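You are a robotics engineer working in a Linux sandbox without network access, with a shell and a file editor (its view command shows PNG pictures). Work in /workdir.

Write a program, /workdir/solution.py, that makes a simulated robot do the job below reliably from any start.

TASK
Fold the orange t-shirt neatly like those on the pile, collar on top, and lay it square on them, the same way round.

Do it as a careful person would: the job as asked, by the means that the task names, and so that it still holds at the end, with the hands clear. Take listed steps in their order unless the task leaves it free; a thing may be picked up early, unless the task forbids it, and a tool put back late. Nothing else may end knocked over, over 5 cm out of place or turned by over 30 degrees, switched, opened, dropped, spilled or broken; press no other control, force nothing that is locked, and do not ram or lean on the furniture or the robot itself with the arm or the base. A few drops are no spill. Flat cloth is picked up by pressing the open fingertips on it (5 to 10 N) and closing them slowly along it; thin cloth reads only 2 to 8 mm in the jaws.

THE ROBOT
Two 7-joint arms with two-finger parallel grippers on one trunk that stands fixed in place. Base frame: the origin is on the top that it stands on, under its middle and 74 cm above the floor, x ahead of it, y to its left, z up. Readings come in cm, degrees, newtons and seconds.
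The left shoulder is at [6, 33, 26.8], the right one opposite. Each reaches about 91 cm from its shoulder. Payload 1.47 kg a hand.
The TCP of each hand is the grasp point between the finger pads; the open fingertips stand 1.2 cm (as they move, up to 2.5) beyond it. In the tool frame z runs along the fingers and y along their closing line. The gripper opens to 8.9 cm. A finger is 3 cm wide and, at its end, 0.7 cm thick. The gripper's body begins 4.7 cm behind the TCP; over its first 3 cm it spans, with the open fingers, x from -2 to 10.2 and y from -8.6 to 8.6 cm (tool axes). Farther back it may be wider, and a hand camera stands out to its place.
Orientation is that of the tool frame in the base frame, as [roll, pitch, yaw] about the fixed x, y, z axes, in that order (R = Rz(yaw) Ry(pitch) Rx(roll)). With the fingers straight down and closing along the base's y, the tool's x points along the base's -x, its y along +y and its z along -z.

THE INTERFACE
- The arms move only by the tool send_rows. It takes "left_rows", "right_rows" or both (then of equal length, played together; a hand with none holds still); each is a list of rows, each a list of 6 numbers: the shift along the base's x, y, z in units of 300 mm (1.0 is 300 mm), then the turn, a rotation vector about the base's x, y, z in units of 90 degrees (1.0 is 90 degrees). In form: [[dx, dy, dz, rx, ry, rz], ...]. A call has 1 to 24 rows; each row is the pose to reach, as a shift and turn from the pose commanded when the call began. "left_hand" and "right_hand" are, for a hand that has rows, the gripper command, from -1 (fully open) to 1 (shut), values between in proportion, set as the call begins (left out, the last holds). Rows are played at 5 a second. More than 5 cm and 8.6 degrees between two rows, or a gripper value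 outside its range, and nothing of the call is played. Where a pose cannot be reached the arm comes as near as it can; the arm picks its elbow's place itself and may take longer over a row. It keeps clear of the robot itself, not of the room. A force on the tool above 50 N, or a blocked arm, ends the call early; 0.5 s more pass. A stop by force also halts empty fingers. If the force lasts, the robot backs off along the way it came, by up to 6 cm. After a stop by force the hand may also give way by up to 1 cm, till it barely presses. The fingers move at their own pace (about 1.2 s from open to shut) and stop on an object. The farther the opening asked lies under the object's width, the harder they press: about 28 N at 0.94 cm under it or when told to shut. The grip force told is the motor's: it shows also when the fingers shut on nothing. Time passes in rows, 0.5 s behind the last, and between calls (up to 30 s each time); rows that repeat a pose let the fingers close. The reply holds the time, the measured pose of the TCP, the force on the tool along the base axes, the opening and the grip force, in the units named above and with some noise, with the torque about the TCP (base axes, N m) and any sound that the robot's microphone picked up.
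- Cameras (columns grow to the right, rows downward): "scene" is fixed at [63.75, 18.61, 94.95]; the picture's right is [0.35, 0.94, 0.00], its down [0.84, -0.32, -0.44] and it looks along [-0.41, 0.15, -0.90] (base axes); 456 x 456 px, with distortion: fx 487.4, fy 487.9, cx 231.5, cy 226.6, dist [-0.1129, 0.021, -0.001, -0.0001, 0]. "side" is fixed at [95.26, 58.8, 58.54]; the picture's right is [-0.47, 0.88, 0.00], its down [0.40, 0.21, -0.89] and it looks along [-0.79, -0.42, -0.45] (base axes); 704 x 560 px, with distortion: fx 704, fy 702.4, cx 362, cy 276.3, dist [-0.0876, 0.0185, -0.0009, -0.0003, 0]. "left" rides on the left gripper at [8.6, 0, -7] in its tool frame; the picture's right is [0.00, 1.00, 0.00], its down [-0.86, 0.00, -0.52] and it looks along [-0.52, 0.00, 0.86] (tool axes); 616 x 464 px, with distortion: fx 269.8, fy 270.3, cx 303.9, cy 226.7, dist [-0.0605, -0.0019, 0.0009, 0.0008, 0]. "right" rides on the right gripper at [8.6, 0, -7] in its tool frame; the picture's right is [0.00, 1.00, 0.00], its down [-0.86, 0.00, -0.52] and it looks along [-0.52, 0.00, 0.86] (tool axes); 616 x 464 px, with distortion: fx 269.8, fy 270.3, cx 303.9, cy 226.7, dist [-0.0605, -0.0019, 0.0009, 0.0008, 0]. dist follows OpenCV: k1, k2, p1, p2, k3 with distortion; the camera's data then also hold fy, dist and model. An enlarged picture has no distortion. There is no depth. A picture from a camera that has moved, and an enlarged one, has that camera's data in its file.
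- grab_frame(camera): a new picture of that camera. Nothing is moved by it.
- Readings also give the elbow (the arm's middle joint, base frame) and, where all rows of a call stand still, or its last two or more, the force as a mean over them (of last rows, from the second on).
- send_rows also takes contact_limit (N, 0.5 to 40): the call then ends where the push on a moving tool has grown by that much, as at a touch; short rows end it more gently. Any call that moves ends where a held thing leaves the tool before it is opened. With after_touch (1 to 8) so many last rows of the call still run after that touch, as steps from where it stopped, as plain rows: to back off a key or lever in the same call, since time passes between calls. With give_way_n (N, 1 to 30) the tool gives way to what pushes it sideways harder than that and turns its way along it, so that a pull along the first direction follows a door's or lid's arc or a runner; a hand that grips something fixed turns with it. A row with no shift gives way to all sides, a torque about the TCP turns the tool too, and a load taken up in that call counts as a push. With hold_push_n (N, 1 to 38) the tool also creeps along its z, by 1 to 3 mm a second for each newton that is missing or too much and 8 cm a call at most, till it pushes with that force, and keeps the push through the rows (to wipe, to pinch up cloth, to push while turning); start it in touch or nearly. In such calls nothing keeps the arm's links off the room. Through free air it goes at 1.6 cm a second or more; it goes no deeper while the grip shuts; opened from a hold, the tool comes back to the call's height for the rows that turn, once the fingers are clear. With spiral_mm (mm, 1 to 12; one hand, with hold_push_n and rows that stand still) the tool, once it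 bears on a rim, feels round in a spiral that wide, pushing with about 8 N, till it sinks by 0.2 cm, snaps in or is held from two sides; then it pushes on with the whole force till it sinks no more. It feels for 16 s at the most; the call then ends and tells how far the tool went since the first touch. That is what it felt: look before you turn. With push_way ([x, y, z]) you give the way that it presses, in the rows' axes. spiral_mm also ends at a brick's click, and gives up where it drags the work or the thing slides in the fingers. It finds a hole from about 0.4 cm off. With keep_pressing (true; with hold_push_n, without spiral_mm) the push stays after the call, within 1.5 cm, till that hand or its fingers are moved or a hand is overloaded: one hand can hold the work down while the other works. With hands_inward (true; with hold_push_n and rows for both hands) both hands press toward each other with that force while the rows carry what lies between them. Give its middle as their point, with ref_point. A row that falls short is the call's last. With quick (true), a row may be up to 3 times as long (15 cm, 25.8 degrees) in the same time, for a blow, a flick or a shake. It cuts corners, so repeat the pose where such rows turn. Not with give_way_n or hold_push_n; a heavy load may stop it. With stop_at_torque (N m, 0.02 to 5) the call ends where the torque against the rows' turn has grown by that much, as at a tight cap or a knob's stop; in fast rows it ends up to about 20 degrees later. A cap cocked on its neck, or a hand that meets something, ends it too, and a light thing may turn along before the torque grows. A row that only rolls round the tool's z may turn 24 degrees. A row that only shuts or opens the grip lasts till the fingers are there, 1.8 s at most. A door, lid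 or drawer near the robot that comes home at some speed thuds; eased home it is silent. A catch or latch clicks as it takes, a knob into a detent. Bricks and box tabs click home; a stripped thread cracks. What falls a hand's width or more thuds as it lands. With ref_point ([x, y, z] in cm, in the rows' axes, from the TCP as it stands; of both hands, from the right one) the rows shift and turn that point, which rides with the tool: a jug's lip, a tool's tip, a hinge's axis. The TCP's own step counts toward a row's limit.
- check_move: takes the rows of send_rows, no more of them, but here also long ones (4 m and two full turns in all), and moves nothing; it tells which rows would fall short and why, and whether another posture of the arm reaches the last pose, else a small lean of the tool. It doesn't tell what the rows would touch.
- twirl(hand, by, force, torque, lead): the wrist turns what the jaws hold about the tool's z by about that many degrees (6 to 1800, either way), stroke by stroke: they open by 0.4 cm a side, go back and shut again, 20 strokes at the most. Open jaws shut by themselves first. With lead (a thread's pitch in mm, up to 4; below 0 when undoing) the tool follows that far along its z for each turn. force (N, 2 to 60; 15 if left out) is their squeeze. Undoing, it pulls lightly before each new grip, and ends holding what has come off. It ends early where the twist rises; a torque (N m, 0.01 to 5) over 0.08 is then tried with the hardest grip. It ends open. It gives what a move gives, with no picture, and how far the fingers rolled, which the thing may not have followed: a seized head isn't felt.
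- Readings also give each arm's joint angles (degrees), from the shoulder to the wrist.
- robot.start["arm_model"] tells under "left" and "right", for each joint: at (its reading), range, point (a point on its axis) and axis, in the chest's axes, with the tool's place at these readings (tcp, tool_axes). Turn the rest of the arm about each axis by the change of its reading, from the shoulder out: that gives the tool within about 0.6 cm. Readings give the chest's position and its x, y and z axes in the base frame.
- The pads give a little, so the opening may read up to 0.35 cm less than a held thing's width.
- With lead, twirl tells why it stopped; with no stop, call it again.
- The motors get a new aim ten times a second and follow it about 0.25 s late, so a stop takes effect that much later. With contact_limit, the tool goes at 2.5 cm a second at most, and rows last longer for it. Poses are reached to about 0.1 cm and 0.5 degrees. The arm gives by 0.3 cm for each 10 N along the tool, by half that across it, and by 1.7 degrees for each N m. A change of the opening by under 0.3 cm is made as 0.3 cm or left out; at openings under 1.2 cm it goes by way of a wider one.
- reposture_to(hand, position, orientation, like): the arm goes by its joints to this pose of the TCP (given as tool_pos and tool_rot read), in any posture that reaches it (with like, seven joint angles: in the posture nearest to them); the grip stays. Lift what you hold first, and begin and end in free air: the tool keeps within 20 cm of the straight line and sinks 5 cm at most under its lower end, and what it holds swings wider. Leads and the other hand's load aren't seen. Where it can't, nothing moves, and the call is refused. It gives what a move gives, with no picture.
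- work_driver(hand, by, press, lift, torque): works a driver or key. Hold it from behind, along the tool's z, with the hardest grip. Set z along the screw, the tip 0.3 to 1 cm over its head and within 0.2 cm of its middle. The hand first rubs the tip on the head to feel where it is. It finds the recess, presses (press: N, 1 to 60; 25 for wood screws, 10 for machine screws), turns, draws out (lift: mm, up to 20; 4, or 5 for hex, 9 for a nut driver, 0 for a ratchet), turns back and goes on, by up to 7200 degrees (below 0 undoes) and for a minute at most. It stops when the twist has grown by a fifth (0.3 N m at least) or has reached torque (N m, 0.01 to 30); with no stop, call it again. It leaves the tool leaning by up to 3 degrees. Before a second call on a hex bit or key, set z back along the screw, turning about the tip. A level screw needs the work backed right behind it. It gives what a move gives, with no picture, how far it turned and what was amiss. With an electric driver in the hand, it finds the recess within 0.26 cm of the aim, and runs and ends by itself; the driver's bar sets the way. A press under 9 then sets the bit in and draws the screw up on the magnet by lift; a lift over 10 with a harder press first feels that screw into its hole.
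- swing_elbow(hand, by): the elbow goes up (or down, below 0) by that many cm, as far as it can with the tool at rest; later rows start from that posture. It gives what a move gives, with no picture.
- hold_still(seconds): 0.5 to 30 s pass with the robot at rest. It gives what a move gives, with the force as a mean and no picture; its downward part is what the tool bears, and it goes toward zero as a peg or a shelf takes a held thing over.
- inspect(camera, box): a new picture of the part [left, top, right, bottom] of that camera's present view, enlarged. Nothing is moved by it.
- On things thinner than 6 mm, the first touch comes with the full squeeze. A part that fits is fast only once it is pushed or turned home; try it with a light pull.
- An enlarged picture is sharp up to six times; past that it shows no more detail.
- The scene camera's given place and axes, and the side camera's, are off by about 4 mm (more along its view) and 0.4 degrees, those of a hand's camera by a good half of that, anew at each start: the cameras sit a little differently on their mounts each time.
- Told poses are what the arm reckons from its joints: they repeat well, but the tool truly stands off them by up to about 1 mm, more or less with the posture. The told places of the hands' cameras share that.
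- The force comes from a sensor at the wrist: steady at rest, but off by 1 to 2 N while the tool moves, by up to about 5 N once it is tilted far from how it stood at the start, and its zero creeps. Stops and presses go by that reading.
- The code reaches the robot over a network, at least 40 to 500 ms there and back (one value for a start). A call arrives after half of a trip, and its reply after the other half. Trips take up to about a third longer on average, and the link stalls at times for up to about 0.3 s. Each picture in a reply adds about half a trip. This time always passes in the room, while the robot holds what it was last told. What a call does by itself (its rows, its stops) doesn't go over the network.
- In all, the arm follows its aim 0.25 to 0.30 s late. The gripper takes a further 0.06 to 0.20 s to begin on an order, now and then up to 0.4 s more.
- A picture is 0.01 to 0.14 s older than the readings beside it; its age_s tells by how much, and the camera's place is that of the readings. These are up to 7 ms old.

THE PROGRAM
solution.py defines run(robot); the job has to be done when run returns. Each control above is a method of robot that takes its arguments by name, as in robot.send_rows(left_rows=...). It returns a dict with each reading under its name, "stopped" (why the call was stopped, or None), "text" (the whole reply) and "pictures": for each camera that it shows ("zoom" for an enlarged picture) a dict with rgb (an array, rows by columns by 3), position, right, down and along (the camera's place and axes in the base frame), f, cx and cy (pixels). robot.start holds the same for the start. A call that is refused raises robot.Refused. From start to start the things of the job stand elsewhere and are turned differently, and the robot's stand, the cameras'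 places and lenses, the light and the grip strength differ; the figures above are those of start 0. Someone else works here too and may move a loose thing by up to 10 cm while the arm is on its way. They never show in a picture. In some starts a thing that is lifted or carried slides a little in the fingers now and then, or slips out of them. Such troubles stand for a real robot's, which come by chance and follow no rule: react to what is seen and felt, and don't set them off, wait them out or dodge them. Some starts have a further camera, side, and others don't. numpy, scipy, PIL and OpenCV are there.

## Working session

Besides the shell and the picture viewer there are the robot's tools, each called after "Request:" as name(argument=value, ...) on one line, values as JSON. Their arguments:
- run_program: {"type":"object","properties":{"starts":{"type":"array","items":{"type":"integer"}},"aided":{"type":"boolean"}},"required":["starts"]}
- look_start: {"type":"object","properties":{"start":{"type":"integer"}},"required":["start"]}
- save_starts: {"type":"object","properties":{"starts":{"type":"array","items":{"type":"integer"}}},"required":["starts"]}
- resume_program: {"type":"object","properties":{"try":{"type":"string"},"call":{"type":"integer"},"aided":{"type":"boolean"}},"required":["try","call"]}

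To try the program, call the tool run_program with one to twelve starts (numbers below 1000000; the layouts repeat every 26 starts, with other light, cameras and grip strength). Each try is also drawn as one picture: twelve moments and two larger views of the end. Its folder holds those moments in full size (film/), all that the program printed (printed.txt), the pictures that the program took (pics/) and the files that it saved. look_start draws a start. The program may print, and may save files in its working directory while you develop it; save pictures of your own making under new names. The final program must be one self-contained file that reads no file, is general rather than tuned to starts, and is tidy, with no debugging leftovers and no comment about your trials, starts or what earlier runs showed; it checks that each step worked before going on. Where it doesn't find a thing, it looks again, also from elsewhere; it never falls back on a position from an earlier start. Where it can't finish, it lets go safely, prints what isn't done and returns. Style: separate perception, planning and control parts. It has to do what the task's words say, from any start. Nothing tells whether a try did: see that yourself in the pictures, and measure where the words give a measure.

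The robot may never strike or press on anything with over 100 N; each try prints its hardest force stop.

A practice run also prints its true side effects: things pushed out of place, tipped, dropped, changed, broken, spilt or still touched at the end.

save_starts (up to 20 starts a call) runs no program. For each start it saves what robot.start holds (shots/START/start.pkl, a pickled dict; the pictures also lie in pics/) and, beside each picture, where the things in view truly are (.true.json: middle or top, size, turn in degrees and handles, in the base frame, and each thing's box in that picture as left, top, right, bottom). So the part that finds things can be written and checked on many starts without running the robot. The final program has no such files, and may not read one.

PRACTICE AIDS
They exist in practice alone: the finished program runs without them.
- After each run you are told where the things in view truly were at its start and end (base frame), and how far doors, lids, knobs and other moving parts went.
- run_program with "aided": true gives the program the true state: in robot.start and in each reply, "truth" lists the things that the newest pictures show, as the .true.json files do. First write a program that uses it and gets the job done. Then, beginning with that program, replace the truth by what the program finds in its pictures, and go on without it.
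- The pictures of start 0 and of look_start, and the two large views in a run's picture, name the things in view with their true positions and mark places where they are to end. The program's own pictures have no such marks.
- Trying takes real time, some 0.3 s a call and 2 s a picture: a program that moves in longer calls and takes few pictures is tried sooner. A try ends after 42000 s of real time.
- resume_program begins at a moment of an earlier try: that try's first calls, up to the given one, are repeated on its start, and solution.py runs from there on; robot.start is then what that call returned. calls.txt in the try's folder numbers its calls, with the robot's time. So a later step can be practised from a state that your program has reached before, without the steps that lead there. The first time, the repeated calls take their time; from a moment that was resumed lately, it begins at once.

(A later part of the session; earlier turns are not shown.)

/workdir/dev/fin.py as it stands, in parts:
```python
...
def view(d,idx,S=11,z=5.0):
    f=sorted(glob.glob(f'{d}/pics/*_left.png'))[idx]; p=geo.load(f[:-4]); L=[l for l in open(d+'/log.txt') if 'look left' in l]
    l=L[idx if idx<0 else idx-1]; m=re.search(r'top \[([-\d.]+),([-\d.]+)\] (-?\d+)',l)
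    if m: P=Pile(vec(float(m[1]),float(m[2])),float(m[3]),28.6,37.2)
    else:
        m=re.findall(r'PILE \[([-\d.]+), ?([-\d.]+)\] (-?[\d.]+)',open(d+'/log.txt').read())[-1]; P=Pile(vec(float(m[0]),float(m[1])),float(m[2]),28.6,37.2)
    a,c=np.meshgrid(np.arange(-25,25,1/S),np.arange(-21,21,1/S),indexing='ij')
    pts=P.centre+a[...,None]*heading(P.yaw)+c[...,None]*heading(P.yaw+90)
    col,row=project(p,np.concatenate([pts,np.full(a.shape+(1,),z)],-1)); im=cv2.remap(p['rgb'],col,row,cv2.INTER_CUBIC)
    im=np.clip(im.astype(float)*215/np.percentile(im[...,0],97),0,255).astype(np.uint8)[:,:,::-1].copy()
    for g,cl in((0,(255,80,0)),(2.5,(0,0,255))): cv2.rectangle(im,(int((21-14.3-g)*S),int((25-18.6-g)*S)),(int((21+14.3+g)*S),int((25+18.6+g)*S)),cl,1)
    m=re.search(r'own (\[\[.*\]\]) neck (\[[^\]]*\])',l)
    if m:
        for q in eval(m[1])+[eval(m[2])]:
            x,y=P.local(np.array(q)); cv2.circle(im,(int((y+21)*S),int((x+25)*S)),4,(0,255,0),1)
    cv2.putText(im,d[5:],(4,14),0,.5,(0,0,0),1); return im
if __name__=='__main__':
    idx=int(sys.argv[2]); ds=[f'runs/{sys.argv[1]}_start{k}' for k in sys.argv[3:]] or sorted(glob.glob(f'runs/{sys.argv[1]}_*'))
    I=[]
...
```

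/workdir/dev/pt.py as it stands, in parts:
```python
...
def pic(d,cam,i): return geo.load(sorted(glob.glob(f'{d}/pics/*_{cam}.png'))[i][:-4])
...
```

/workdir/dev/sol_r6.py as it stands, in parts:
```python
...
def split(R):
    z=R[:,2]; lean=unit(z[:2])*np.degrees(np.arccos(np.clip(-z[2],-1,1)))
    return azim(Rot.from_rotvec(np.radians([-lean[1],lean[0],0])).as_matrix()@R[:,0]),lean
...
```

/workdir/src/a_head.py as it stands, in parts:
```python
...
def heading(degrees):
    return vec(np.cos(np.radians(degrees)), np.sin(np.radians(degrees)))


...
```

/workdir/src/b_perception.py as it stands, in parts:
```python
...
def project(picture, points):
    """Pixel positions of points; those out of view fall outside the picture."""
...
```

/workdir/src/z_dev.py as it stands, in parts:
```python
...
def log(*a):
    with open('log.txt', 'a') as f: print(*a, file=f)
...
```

View /workdir/out/a.png

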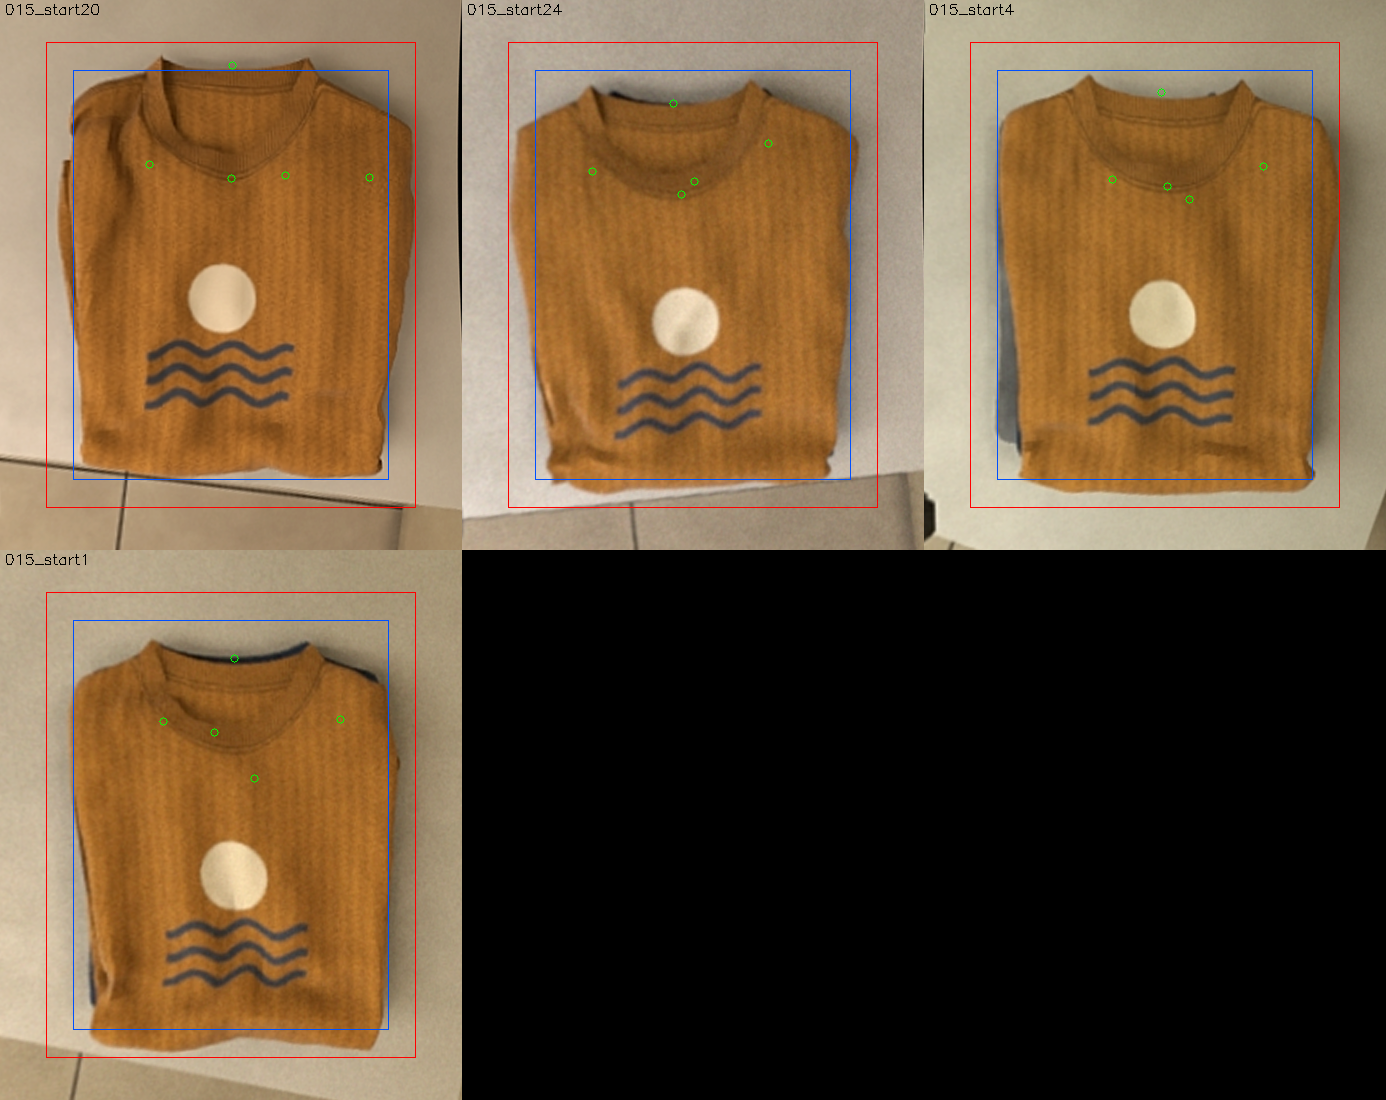

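```bash
cd /workdir; for k in 20 24 4 1; do ls runs/015_start$k/pics/*side.png runs/015_start$k/film/* 2>/dev/null | tr '\n' ' '; echo; done; cat dev/m.py; cat dev/pt.py
```

```text
runs/015_start20/film/00_0s.png runs/015_start20/film/01_8s.png runs/015_start20/film/02_21s.png runs/015_start20/film/03_26s.png runs/015_start20/film/04_42s.png runs/015_start20/film/05_47s.png runs/015_start20/film/06_60s.png runs/015_start20/film/07_71s.png runs/015_start20/film/08_85s.png runs/015_start20/film/09_92s.png runs/015_start20/film/10_111s.png runs/015_start20/film/11_117s.png runs/015_start20/pics/000_side.png runs/015_start20/pics/050_side.png runs/015_start20/pics/053_side.png 
runs/015_start24/film/00_0s.png runs/015_start24/film/01_9s.png runs/015_start24/film/02_23s.png runs/015_start24/film/03_28s.png runs/015_start24/film/04_45s.png runs/015_start24/film/05_54s.png runs/015_start24/film/06_69s.png runs/015_start24/film/07_76s.png runs/015_start24/film/08_92s.png runs/015_start24/film/09_98s.png runs/015_start24/film/10_116s.png runs/015_start24/film/11_118s.png runs/015_start24/pics/000_side.png runs/015_start24/pics/055_side.png runs/015_start24/pics/057_side.png 
runs/015_start4/film/00_0s.png runs/015_start4/film/01_16s.png runs/015_start4/film/02_23s.png runs/015_start4/film/03_37s.png runs/015_start4/film/04_52s.png runs/015_start4/film/05_58s.png runs/015_start4/film/06_70s.png runs/015_start4/film/07_77s.png runs/015_start4/film/08_90s.png runs/015_start4/film/09_104s.png runs/015_start4/film/10_110s.png runs/015_start4/film/11_122s.png runs/015_start4/pics/000_side.png runs/015_start4/pics/052_side.png runs/015_start4/pics/055_side.png 
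runs/015_start1/film/00_0s.png runs/015_start1/film/01_8s.png runs/015_start1/film/02_22s.png runs/015_start1/film/03_31s.png runs/015_start1/film/04_37s.png runs/015_start1/film/05_47s.png runs/015_start1/film/06_63s.png runs/015_start1/film/07_71s.png runs/015_start1/film/08_77s.png runs/015_start1/film/09_86s.png runs/015_start1/film/10_100s.png runs/015_start1/film/11_100s.png runs/015_start1/pics/000_side.png runs/015_start1/pics/048_side.png runs/015_start1/pics/051_side.png 
import sys,cv2,numpy as np
# usage: m.py out cols height files...
out,cols,H=sys.argv[1],int(sys.argv[2]),int(sys.argv[3])
ims=[]
for f in sys.argv[4:]:
    im=cv2.imread(f); im=cv2.resize(im,(int(im.shape[1]*H/im.shape[0]),H),interpolation=cv2.INTER_CUBIC if H>im.shape[0] else cv2.INTER_AREA)
    cv2.putText(im,f.split('/')[-1][:-4],(4,16),0,0.55,(0,0,255),2); ims.append(im)
rows=[np.hstack(ims[i:i+cols]) for i in range(0,len(ims),cols)]
W=max(r.shape[1] for r in rows)
cv2.imwrite(out,np.vstack([np.pad(r,((0,0),(0,W-r.shape[1]),(0,0))) for r in rows]))
import sys,glob,json,re,time,numpy as np,cv2
sys.path.insert(0,'dev'); import geo
exec(open('src/a_head.py').read()+open('src/b_perception.py').read())
r=lambda x:np.round(x,1).tolist()
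def truth(k):
    T={}
    for f in glob.glob(f'shots/{k%26}/pics/*.true.json'):
        for t in json.load(open(f))['things']: T['o' if 'orange' in t['name'] else 'top' if t['centre'][2]>2 else 'low']=t
    return T
def pic(d,cam,i): return geo.load(sorted(glob.glob(f'{d}/pics/*_{cam}.png'))[i][:-4])
def tr(f,*a):
    try: return f(*a)
    except Trouble as e: return str(e)
if __name__=='__main__':
  for d in sorted(glob.glob('runs/00[47]_*')):
    k=int(d.split('start')[1]); T=truth(k); p=pic(d,'left',1); print(d); t0=time.time()
    P=tr(find_pile,p); t0=time.time()-t0
    if isinstance(P,str) or 'top' not in T: print('  pile',P)
    else:
        c=(BENCH_AXES.T@T['top']['centre'])[:2]; a=T['top']['yaw']-45; Q=Pile(c,a,28.6,37.2); print('  pile fold-mid err',r(Q.local(P.point(P.length/2,0))-vec(18.6,0)),'yaw',r(P.yaw-a),'size',r([P.width,P.length]),'t %.2f'%t0)
    A=(BENCH_AXES.T@T['o']['own_corners'][2])[:2]; C=(BENCH_AXES.T@T['o']['centre'])[:2]; rot=azimuth(A-C)-azimuth([13.6,-6.2]); pA=A+heading(rot)*-2.6+heading(rot+90)*-.9
    g=tr(find_loose_sleeve,p); print('  A',g if isinstance(g,str) else (r([(g[1].point-pA)@heading(rot),(g[1].point-pA)@heading(rot+90)]),r(g[1].ridge-rot),r(g[0]-C)))
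    if '007' in d:
        L=open(d+'/log.txt').read(); pr=re.findall(r'\] press.*\n +l \[([^\]]*)\].*\n +r \[([^\]]*)\]',L)
        g=tr(find_trailing_sleeve,pic(d,'right',2)); print('  B',g if isinstance(g,str) else (r(g.point),r(g.ridge)),pr[1][1])
        g=tr(find_hem,pic(d,'left',2),9.6); print('  H',g if isinstance(g,str) else (r(g.point),r(g.ridge)),pr[2][0])
        if k!=5:
            g=tr(find_shoulder,pic(d,'right',3),7.7); print('  S',g if isinstance(g,str) else (r(g.point),r(g.ridge)),pr[3][1])
            g=tr(find_strip,pic(d,'right',4)); print('  strip',g if isinstance(g,str) else (r(g.yaw),r(g.collar),r(g.length),[tr(lambda y:r(g.width(y)),y) for y in(8,20,36)]))
```

```bash
cd /workdir; python3 dev/m.py out/a.png 4 420 runs/015_start20/pics/05[03]_side.png runs/015_start24/pics/05[57]_side.png runs/015_start4/pics/05[25]_side.png runs/015_start1/pics/048_side.png runs/015_start1/pics/051_side.png
```

```text
(no output)
```

View /workdir/out/a.png

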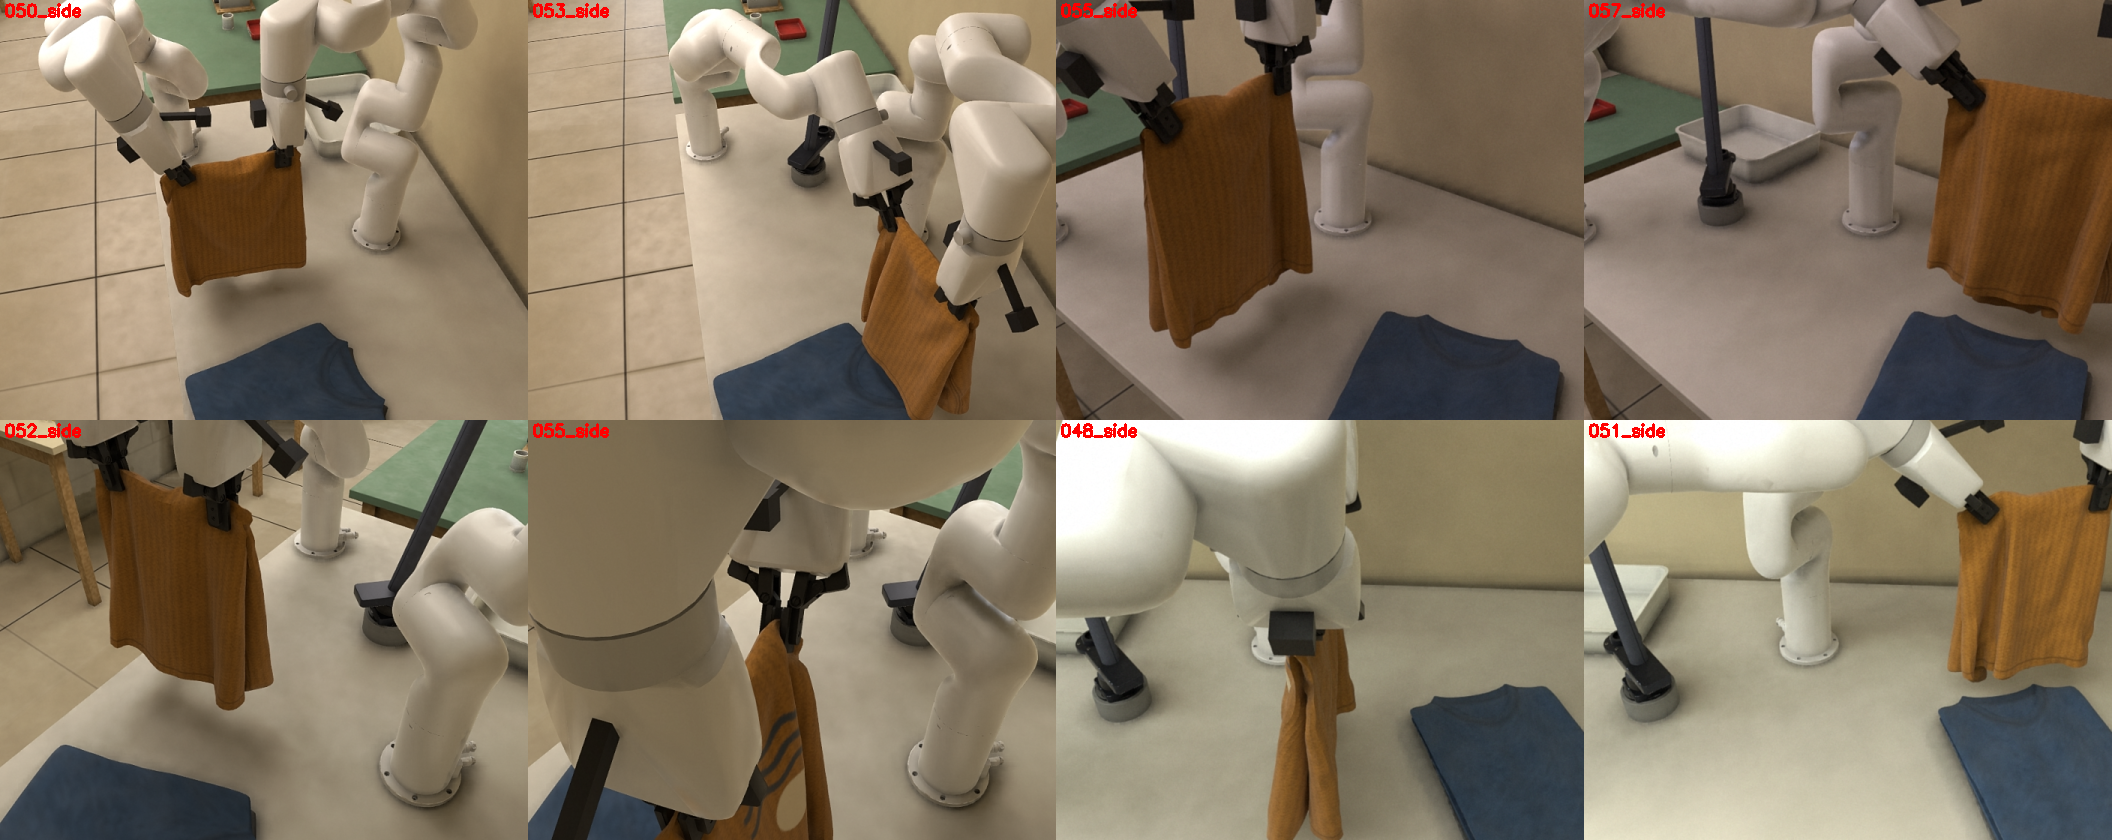

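```bash
cd /workdir; tail -4 runs/015_start2/calls.txt | cut -c1-600; cat dev/lrun.py | head -120; ls dev
```

```text
5 9.9 s send_rows
6 10.1 s grab_frame
7 10.4 s grab_frame
8 13.1 s send_rows
# local run of solution.py: lrun.py start [key=value ...]
import sys,os,pickle,time,traceback,numpy as np
sys.path.insert(0,'/workdir/dev')
from world import *
k=int(sys.argv[1]); opt={a.split('=')[0]:eval(a.split('=')[1]) for a in sys.argv[2:]}; tag=opt.pop('tag',k); src=opt.pop('src','/workdir/solution.py'); cols=opt.pop('cols',7)
s=Sim(k,**{'c':1.8,**opt}); X=pickle.load(open('/workdir/dev/heap.pk','rb'))[:,:3].astype(float); A=X[s.c.at(*TIP)]*[1,1,0]; C=X.mean(0)*[1,1,0]
rA=np.array(s.heap['own_corners'][2])*[1,1,0]; rC=np.array(s.heap['centre'])*[1,1,0]; az=lambda d:np.degrees(np.arctan2(d[1],d[0]))
s.c.X[:,:3]=(X-A)@rz(az(rA-rC)-az(A-C)).T+rA+(rA-rC)*.15
d=f'/tmp/l{tag}'; os.makedirs(d,exist_ok=True); os.chdir(d); open('log.txt','w').close()
s.begin(); g={'__name__':'__main__'}; exec(compile(open(src).read(),src,'exec'),g); N=[0,0]
tick=s.tick
def tick2(aim,dt=.02):
    tick(aim,dt); H=s.H['left']; L=(H.p-s.pc)@s.pR
    if H.p[2]<3 and H.w>8 and abs(L[1])<18 and 13<abs(L[0])<15.5:
        d=(15.5-abs(L[0]))*-np.sign(L[0]); old=(s.pc.copy(),s.pR.copy()); s.pc=s.pc+s.pR[:,0]*d; a=np.degrees(np.arctan2(H.R[1,0],H.R[0,0])); a0=np.degrees(np.arctan2(s.pR[1,0],s.pR[0,0])); da=(a-a0+90)%180-90; s.pR=rz(a0+da)
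        s.pile=dict(s.pile,centre=[*s.pc[:2],2.9],yaw=a0+da); s.__dict__.pop('fixed',None); X=s.c.X[:,:3]
        if X[:,2].min()>2: s.c.X[:,:3]=(X-old[0])@old[1]@s.pR.T+s.pc
s.tick=tick2
def tk(b,what):
    N[0]+=1
    if isinstance(what,dict): cv2.imwrite(f'{N[0]:03d}.png',what['rgb'][:,:,::-1]); return
    if what=='take_sleeves' and not N[1]:
        N[1]=1
        L=s.H['left']; p=np.array(s.heap['own_corners'][3])+UV(3,2); e=(L.p-p); e/=np.linalg.norm(e); n=np.cross(e*[1,1,0],EZ); n/=np.linalg.norm(n); U=s.c.U
        s.c.W[:]=s.c.W0; s.c.V[:]=0; s.c.since=1e9; Lh=np.linalg.norm((L.p-p)[:2]); eh=np.cross(EZ,n); t=(U[:,0]+35.8); hgt=np.clip(t-16,0,None)/53.3*(L.p[2]-1); run=np.where(t<16,t,16+(t-16)/53.3*(Lh-16))
        s.c.X[:,:3]=p*[1,1,0]+np.outer(run,eh)+np.outer(U[:,1]-12,n)+np.outer(hgt+.5,EZ)+np.outer(.14*U[:,2],np.array([0,0,1.]))-np.outer(.14*U[:,2]*(t>16),eh)
        L.pin=np.where(np.hypot(U[:,0]-33.3,U[:,1]-12.5)<2.2)[0]; L.L0=(s.c.X[L.pin,:3]-L.p)@L.R; L.w0=L.w+1e-3; L.tent=False; s.c.W[L.pin]=0; L.L0[:,1]*=5; s.wait(2.5); b.readings.update(s.reply())
    if 'press' not in what and 'survey' not in what and 'pinch' not in what: s.snap(what)
g['take']=tk
g['find_sleeve_side']=lambda p:45; g['find_loose_sleeve']=lambda p,*a:((TAB.T@rC)[:2],g['Grip']((TAB.T@s.pt(TIP[0]-2,TIP[1]))[:2],45))
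g['find_trailing_sleeve']=lambda p:g['Grip']((TAB.T@s.pt(2.5-TIP[0],TIP[1]))[:2],70)
def soft(name,f):
    o=g[name]
    def h(*a):
        try: return o(*a)
        except g['Trouble'] as e: print('  (truth for',name,e,')'); return f(*a)
    g[name]=h
soft('find_hem',lambda p,i:g['Grip']((TAB.T@s.pt(i-HW,LEN-2))[:2],15))
soft('find_shoulder',lambda p,*i:g['Grip']((TAB.T@s.pt(-15,4.5))[:2],77))
try: g['run'](s)
except Exception: traceback.print_exc()
print(tag,'t',round(s.t),s.score()); pickle.dump(s.c.X,open('X.pk','wb')); sheet([cv2.resize(f,None,fx=.72,fy=.72,interpolation=cv2.INTER_AREA) for f in s.film],f'/workdir/out/l{tag}.png',cols)
brief.py
build.py
build6.py
cloth.py
col.py
e1.py
e2.py
e3.py
e6.py
fin.py
geo.py
heap.pk
jit.py
k1.py
kin.py
lib0.py
lib1.py
lrun.py
m.py
mkheap.py
mock0.py
mont.py
need.py
o1.py
pt.py
reach.py
sol_r6.py
summ.py
t1.py
t2.py
t3.py
t4.py
v1.py
v2.py
variants.py
world.py
```

View /workdir/runs/015_start2/film.png

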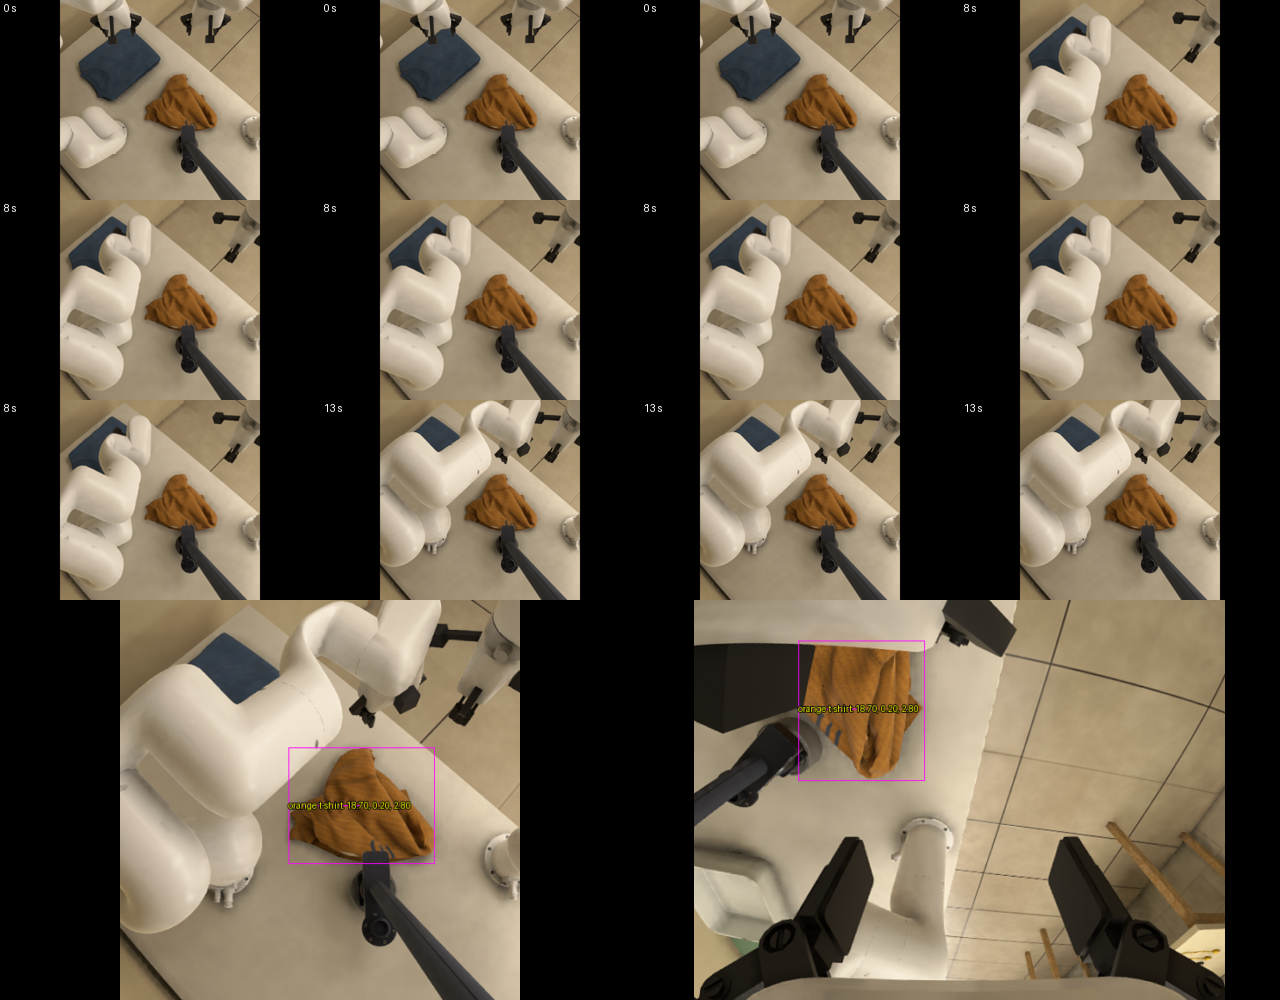

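```bash
cd /workdir; cat > dev/strip.py <<'E'
# both hand pictures of the strip, mapped on the bench: strip.py round starts...
import sys,re; sys.path.insert(0,'dev')
from pt import *
def ortho(p,u0,u1,v0,v1,S,z):
    u,v=np.meshgrid(np.arange(u0,u1,1/S),np.arange(v0,v1,1/S),indexing='ij'); c,r_=project(p,np.stack([u,v,u*0+z],-1))
    return cv2.remap(p['rgb'],c,r_,cv2.INTER_LINEAR)[:,:,::-1].copy()
I=[]
for k in sys.argv[2:]:
    d=f'runs/{sys.argv[1]}_start{k}'; L=[l for l in open(d+'/log.txt')]; i=[n for n,l in enumerate(L) if 'find_strip' in l][0]
    nl=sum('look left' in l for l in L[:i]); nr=sum('look right' in l for l in L[:i]); S=8
    a=ortho(pic(d,'right',nr),0,40,0,42,S,1); b=ortho(pic(d,'left',nl),0,40,42,60,S,1.5); c=ortho(pic(d,'left',nl),0,40,60,80,S,4.5); im=np.hstack([a,b,c])
    im=np.clip(im.astype(float)*215/np.percentile(im[...,2],97),0,255).astype(np.uint8)
    m=re.search(r'own (\[\[.*\]\]) neck (\[[^\]]*\])',L[i-1])
    if m:
        for q in eval(m[1])+[eval(m[2])]: cv2.circle(im,(int(q[1]*S),int(q[0]*S)),4,(0,255,0),1)
    for u in(5,10,30,35): cv2.line(im,(0,u*S),(640,u*S),(255,80,0),1)
    cv2.putText(im,k,(4,14),0,.5,(0,0,0),1); I.append(im)
while len(I)%2: I.append(I[0]*0)
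cv2.imwrite('out/a.png',np.vstack([np.hstack(I[i:i+2]) for i in range(0,len(I),2)]))
E
python3 dev/strip.py 015 20 24 4 1; for k in 20 24 4 1; do grep -B1 find_strip runs/015_start$k/log.txt | head -1; grep 'tuck_sides |' runs/015_start$k/log.txt; done
```

```text
   look right  own [[22.0,71.2,4.1],[11.9,72.1,4.1],[24.0,21.9,0.1],[13.0,17.0,1.1]] neck [21.3,7.4,1.3] top 6.0 size None top [15.2,68.2] 11 low [13.6,67.9] 9
t=76.9 tuck_sides | l [4.4,70.5,32.7] L0 F[-0.2,-1.3,-0.3] w0.35 el-16 j7 29 | r [4.0,9.5,30.0] L28 F[0.2,1.6,-0.3] w0.48 el12 j7 -12 
t=80.0 tuck_sides | l [31.1,70.8,6.8] L0 F[-3.0,-0.4,11.9] w0.35 el-1 j7 55 | r [32.0,9.8,3.5] L0 F[-3.3,0.8,8.2] w0.48 el14 j7 -46 
   look right  own [[23.0,72.6,4.1],[15.2,73.5,4.1],[25.2,22.8,0.1],[11.7,18.9,0.6]] neck [20.7,7.3,0.2] top 6.0 size None top [13.6,69.9] 14 low [12.0,69.9] 11
t=75.8 tuck_sides | l [4.6,70.5,32.7] L0 F[-0.1,-0.4,-0.5] w0.37 el-16 j7 29 | r [4.0,9.5,30.1] L28 F[0.3,0.1,-0.6] w0.44 el16 j7 -8 
t=78.7 tuck_sides | l [31.1,70.8,6.8] L0 F[-3.3,-0.1,8.1] w0.37 el-1 j7 52 | r [32.0,9.6,3.4] L0 F[-1.3,-0.1,1.7] w0.48 el21 j7 -32 
   look right  own [[25.2,71.1,4.9],[15.6,71.5,4.1],[25.2,19.8,0.1],[11.8,18.0,1.2]] neck [21.6,5.9,0.2] top 6.0 size None top [8.3,65.1] 18 low [6.8,65.3] 15
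t=77.0 tuck_sides | l [4.6,70.5,32.8] L0 F[-0.5,-0.6,-0.7] w0.43 el-16 j7 29 | r [4.1,9.6,30.0] L28 F[-0.6,0.6,-0.3] w0.41 el20 j7 -4 
t=80.9 tuck_sides | l [31.0,70.5,6.0] L0 F[-0.6,-0.4,-0.2] w0.43 el-2 j7 56 | r [31.9,9.5,3.3] L1 F[-1.2,0.2,2.7] w0.41 el24 j7 -23 
   look right  own [[23.5,72.5,4.1],[11.5,72.5,4.1],[23.5,22.9,0.1],[11.7,18.2,0.5]] neck [21.0,7.6,0.2] top 8.0 size None top [12.1,70.1] 15 low [10.5,70.2] 13
t=63.0 tuck_sides | l [4.6,70.5,32.7] L0 F[0.0,-0.7,-0.4] w0.35 el-16 j7 29 | r [4.0,9.5,30.0] L28 F[-0.3,2.1,1.0] w0.35 el16 j7 -8 
t=65.8 tuck_sides | l [31.3,70.8,6.7] L0 F[-1.8,-1.1,12.1] w0.35 el-1 j7 55 | r [32.0,9.5,3.3] L1 F[-2.1,-0.3,4.1] w0.4 el21 j7 -32 
```

View /workdir/out/a.png

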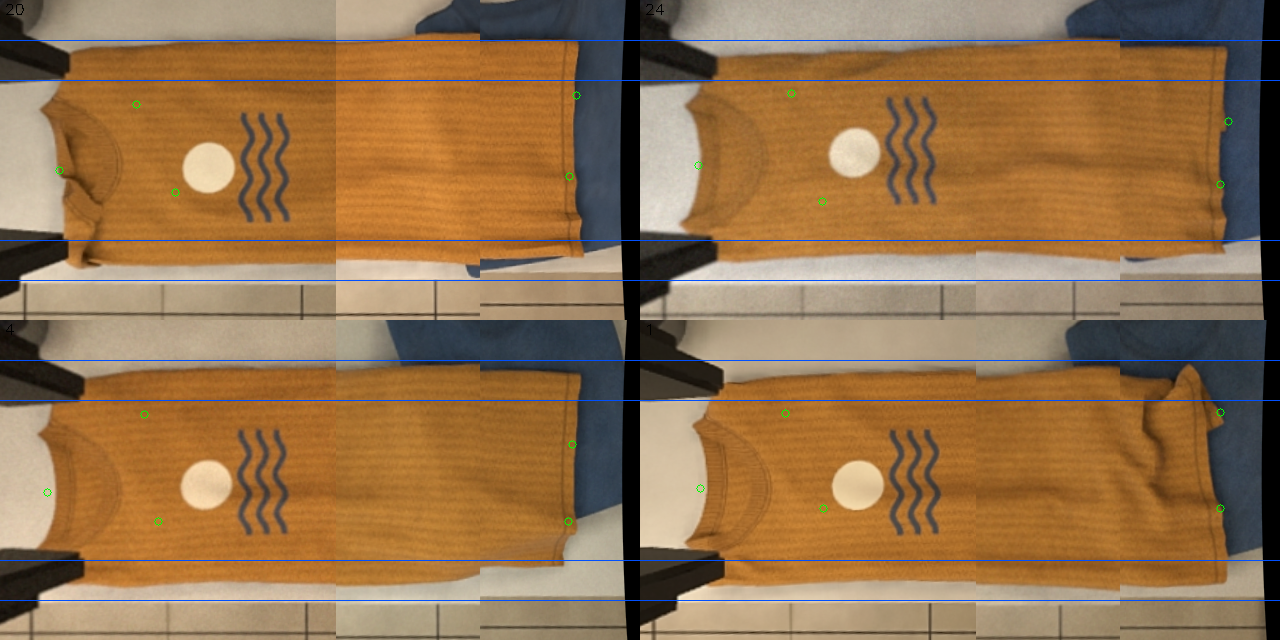

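```bash
cd /workdir; cat > dev/stage.py <<'E'
# the picture that a finder used, mapped on the bench with its grip: stage.py finder round starts...
import sys,re; sys.path.insert(0,'dev')
from pt import *
def ortho(p,u0,u1,v0,v1,S,z):
    u,v=np.meshgrid(np.arange(u0,u1,1/S),np.arange(v0,v1,1/S),indexing='ij'); c,r_=project(p,np.stack([u,v,u*0+z],-1))
    return cv2.remap(p['rgb'],c,r_,cv2.INTER_LINEAR)[:,:,::-1].copy()
name=sys.argv[1]; box={'find_shoulder':(-4,40,2,42),'find_hem':(-2,42,18,68),'find_trailing_sleeve':(-8,32,8,58),'find_loose_sleeve':(-8,40,-6,58)}[name]; I=[]
for k in sys.argv[3:]:
    d=f'runs/{sys.argv[2]}_start{k}'; L=[l for l in open(d+'/log.txt')]
    for i in [n for n,l in enumerate(L) if '> '+name in l]:
        cam=[l for l in L[:i] if 'look ' in l][-1].split()[1]; n=sum('look '+cam in l for l in L[:i]); S=9
        im=ortho(pic(d,cam,n),*box,S,.5); im=np.clip(im.astype(float)*215/np.percentile(im[...,2],97),0,255).astype(np.uint8); px=lambda q:(int((q[1]-box[2])*S),int((q[0]-box[0])*S))
        m=re.search(r'own (\[\[.*\]\]) neck (\[[^\]]*\])',L[i-1])
        if m:
            for q in eval(m[1])+[eval(m[2])]: cv2.circle(im,px(q),4,(0,255,0),1)
        m=re.search(r'Grip (\[.*\]) (-?\d+)',L[i])
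        if m:
            g=np.array(eval(m[1])); a=float(m[2])
            for s in(-1,1): cv2.line(im,px(g+s*2.5*heading(a+90)-1.5*heading(a)),px(g+s*2.5*heading(a+90)+1.5*heading(a)),(255,0,0),2)
        cv2.putText(im,k,(4,14),0,.5,(0,0,0),1); I.append(im)
n=min(4,len(I))
while len(I)%n: I.append(I[0]*0)
cv2.imwrite('out/a.png',np.vstack([np.hstack(I[i:i+n]) for i in range(0,len(I),n)]))
E
python3 dev/stage.py find_shoulder 015 20 24 4 1; for k in 20 24 4 1; do grep -A4 find_shoulder runs/015_start$k/log.txt | cut -c1-200; done
```

```text
   > find_shoulder Grip [16.3, 18.0] 68
t=61.7 spread_shoulder/grip/pinch/press | r [16.3,18.2,2.6] L0 F[-1.6,-3.6,12.9] w5.12 el8 j7 -3 
t=63.3 spread_shoulder/grip/pinch/press | r [16.3,18.2,2.7] L0 F[-0.4,-0.7,6.3] w4.99 el8 j7 -3 
t=71.3 spread_shoulder/grip/pinch | r [16.3,18.0,5.5] L0 F[0.2,-0.2,-0.3] w0.48 el9 j7 1 
t=76.9 tuck_sides | l [4.4,70.5,32.7] L0 F[-0.2,-1.3,-0.3] w0.35 el-16 j7 29 | r [4.0,9.5,30.0] L28 F[0.2,1.6,-0.3] w0.48 el12 j7 -12 
   > find_shoulder Grip [16.4, 15.1] 82
t=61.7 spread_shoulder/grip/pinch/press | r [16.4,15.3,2.6] L0 F[-0.1,-3.3,12.2] w5.15 el18 j7 2 
t=62.6 spread_shoulder/grip/pinch/press | r [16.4,15.3,2.6] L0 F[0.2,-1.6,9.2] w5.08 el18 j7 2 
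t=69.4 spread_shoulder/grip/pinch | r [16.5,15.1,5.5] L0 F[-0.4,-0.1,-0.2] w0.44 el20 j7 9 
t=75.8 tuck_sides | l [4.6,70.5,32.7] L0 F[-0.1,-0.4,-0.5] w0.37 el-16 j7 29 | r [4.0,9.5,30.1] L28 F[0.3,0.1,-0.6] w0.44 el16 j7 -8 
   > find_shoulder Grip [16.6, 17.5] 84
t=66.5 spread_shoulder/grip/pinch/press | r [16.5,17.6,2.6] L0 F[0.4,-0.8,5.6] w5.05 el29 j7 37 
t=70.4 spread_shoulder/grip/pinch | r [16.6,17.6,5.3] L0 F[-0.0,0.1,0.0] w0.41 el28 j7 28 
t=77.0 tuck_sides | l [4.6,70.5,32.8] L0 F[-0.5,-0.6,-0.7] w0.43 el-16 j7 29 | r [4.1,9.6,30.0] L28 F[-0.6,0.6,-0.3] w0.41 el20 j7 -4 
t=80.9 tuck_sides | l [31.0,70.5,6.0] L0 F[-0.6,-0.4,-0.2] w0.43 el-2 j7 56 | r [31.9,9.5,3.3] L1 F[-1.2,0.2,2.7] w0.41 el24 j7 -23 
   > find_shoulder Grip [15.7, 17.5] 82
t=52.9 spread_shoulder/grip/pinch/press | r [15.6,17.5,2.5] L0 F[-0.1,-2.5,6.3] w4.99 el17 j7 3 
t=56.5 spread_shoulder/grip/pinch | r [15.7,17.5,5.2] L0 F[-0.1,0.2,-0.1] w0.35 el20 j7 10 
t=63.0 tuck_sides | l [4.6,70.5,32.7] L0 F[0.0,-0.7,-0.4] w0.35 el-16 j7 29 | r [4.0,9.5,30.0] L28 F[-0.3,2.1,1.0] w0.35 el16 j7 -8 
t=65.8 tuck_sides | l [31.3,70.8,6.7] L0 F[-1.8,-1.1,12.1] w0.35 el-1 j7 55 | r [32.0,9.5,3.3] L1 F[-2.1,-0.3,4.1] w0.4 el21 j7 -32 
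```

View /workdir/out/a.png

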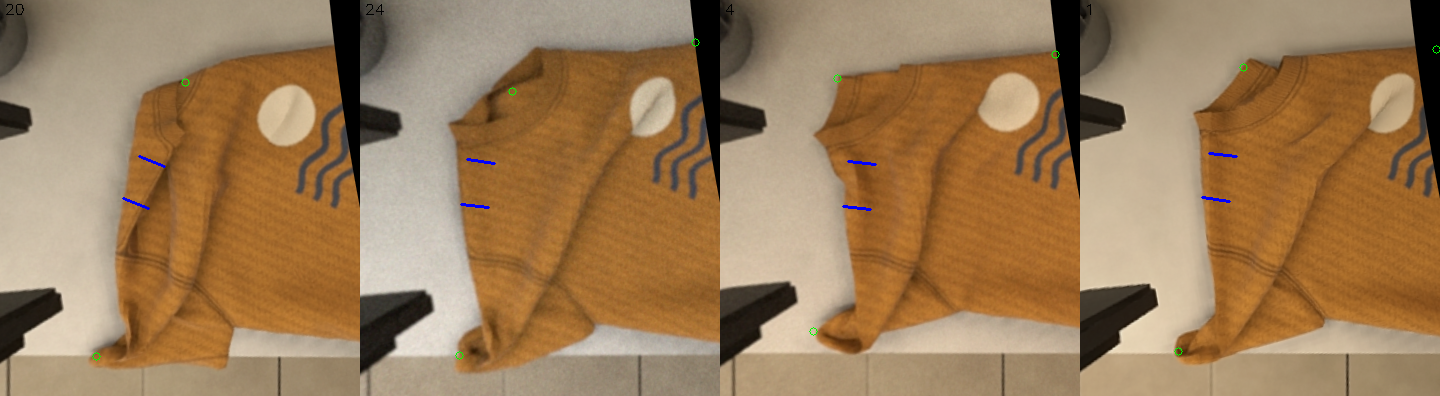

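```bash
cd /workdir; python3 dev/m.py out/a.png 4 400 runs/015_start20/film/0[2-7]*.png runs/015_start20/pics/*_right.png; grep -v '>' runs/015_start20/log.txt | sed -n 8,34p | cut -c1-220
```

```text
   look left  own [[6.6,49.5,0.2],[-4.5,47.9,1.8],[12.2,51.8,0.1],[4.3,27.2,0.1]] neck [-13.6,45.5,1.3] top 8.7 size None
   look left  own [[6.6,49.5,0.2],[-4.5,47.9,1.8],[12.2,51.8,0.1],[4.3,27.2,0.1]] neck [-13.6,45.5,1.3] top 8.7 size None
t=13.7 take_sleeves/grip/pinch/press | l [10.7,49.0,3.1] L0 F[0.1,-1.8,4.8] w6.11 el-13 j7 -9 
t=20.8 take_sleeves/grip/pinch | l [10.7,49.1,6.0] L0 F[-0.1,0.4,-0.1] w0.4 el-15 j7 -12 
t=24.5 take_sleeves | l [16.1,65.0,52.0] L10 F[-0.2,-0.1,-0.8] w0.35 el-12 j7 25 | r [3.9,32.2,32.8] L17 F[0.4,-0.2,0.0] w8.88 el26 j7 23 
   look right  own [[7.2,51.2,0.2],[7.6,50.3,6.1],[19.2,68.0,48.0],[0.9,35.9,0.7]] neck [13.4,65.5,14.4] top 50.7 size None
t=26.4 take_sleeves/grip/pinch/press | r [1.2,38.9,2.5] L0 F[-0.3,-0.3,4.9] w4.99 el25 j7 44 
t=29.4 take_sleeves/grip/pinch | r [1.2,38.8,5.2] L0 F[-0.1,-0.1,0.4] w0.32 el25 j7 43 
t=35.8 spread_hem | l [-9.2,72.0,31.6] L0 F[-0.6,-0.1,0.1] w0.35 el-19 j7 28 | r [6.4,14.1,31.6] L14 F[-0.0,0.4,-0.5] w0.32 el17 j7 -15 
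t=37.5 spread_hem | l [-11.5,71.3,14.0] L0 F[-0.4,0.1,0.0] w0.35 el-18 j7 25 | r [4.0,13.5,14.0] L17 F[-0.1,-0.1,0.3] w0.32 el18 j7 -22 
t=41.6 spread_hem/release | l [18.1,38.0,30.8] L17 F[0.4,0.1,0.1] w6.0 el-27 j7 -31 
   look left  own [[27.6,35.6,0.7],[15.1,77.1,4.6],[-12.9,73.9,0.1],[4.5,11.4,12.7]] neck [-7.1,41.2,0.5] top 13.7 size None top [15.2,68.2] 11 low [13.6,67.9] 9
t=43.5 spread_hem/grip/pinch/press | l [24.0,44.8,2.6] L0 F[-0.9,-0.2,4.4] w5.04 el-7 j7 7 
t=47.3 spread_hem/grip/pinch | l [23.9,44.7,5.3] L0 F[-0.1,-0.0,0.3] w0.35 el-8 j7 5 
t=53.6 spread_shoulder | l [17.6,68.0,22.3] L0 F[-0.2,0.4,-0.1] w0.35 el-12 j7 45 | r [17.6,15.0,19.3] L8 F[0.0,-0.1,0.2] w0.32 el15 j7 -17 
t=55.8 spread_shoulder | l [34.9,68.0,7.0] L0 F[-0.4,-0.4,0.1] w0.35 el0 j7 59 | r [35.0,15.0,4.1] L0 F[-0.2,0.1,-0.1] w0.32 el29 j7 -11 
t=59.7 spread_shoulder/release | r [18.1,16.3,28.9] L17 F[0.2,-0.2,0.1] w5.04 el11 j7 -28 
   look right  own [[27.2,68.8,4.1],[5.4,70.1,4.1],[6.3,43.1,0.1],[35.6,12.7,1.1]] neck [5.2,22.6,1.1] top 9.3 size None top [15.2,68.2] 11 low [13.6,67.9] 9
t=61.7 spread_shoulder/grip/pinch/press | r [16.3,18.2,2.6] L0 F[-1.6,-3.6,12.9] w5.12 el8 j7 -3 
t=63.3 spread_shoulder/grip/pinch/press | r [16.3,18.2,2.7] L0 F[-0.4,-0.7,6.3] w4.99 el8 j7 -3 
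t=71.3 spread_shoulder/grip/pinch | r [16.3,18.0,5.5] L0 F[0.2,-0.2,-0.3] w0.48 el9 j7 1 
t=76.9 tuck_sides | l [4.4,70.5,32.7] L0 F[-0.2,-1.3,-0.3] w0.35 el-16 j7 29 | r [4.0,9.5,30.0] L28 F[0.2,1.6,-0.3] w0.48 el12 j7 -12 
t=80.0 tuck_sides | l [31.1,70.8,6.8] L0 F[-3.0,-0.4,11.9] w0.35 el-1 j7 55 | r [32.0,9.8,3.5] L0 F[-3.3,0.8,8.2] w0.48 el14 j7 -46 
t=85.4 tuck_sides/release | l [20.0,48.2,40.8] L17 F[0.0,-0.1,0.1] w4.51 el-19 j7 69 | r [20.0,21.2,38.8] L17 F[0.3,-0.1,-0.1] w4.45 el8 j7 -23 
   look left  own [[22.0,71.2,4.1],[11.9,72.1,4.1],[24.0,21.9,0.1],[13.0,17.0,1.1]] neck [21.3,7.4,1.3] top 6.0 size None top [15.2,68.2] 11 low [13.6,67.9] 9
   look right  own [[22.0,71.2,4.1],[11.9,72.1,4.1],[24.0,21.9,0.1],[13.0,17.0,1.1]] neck [21.3,7.4,1.3] top 6.0 size None top [15.2,68.2] 11 low [13.6,67.9] 9
t=88.5 take_strip/pinch_layers/press | l [9.6,42.3,1.6] L0 F[-3.1,-0.4,8.5] w8.93 el-14 j7 155 | r [27.6,42.5,2.3] L25 F[0.1,-1.8,5.2] w8.93 el42 j7 -93 
```

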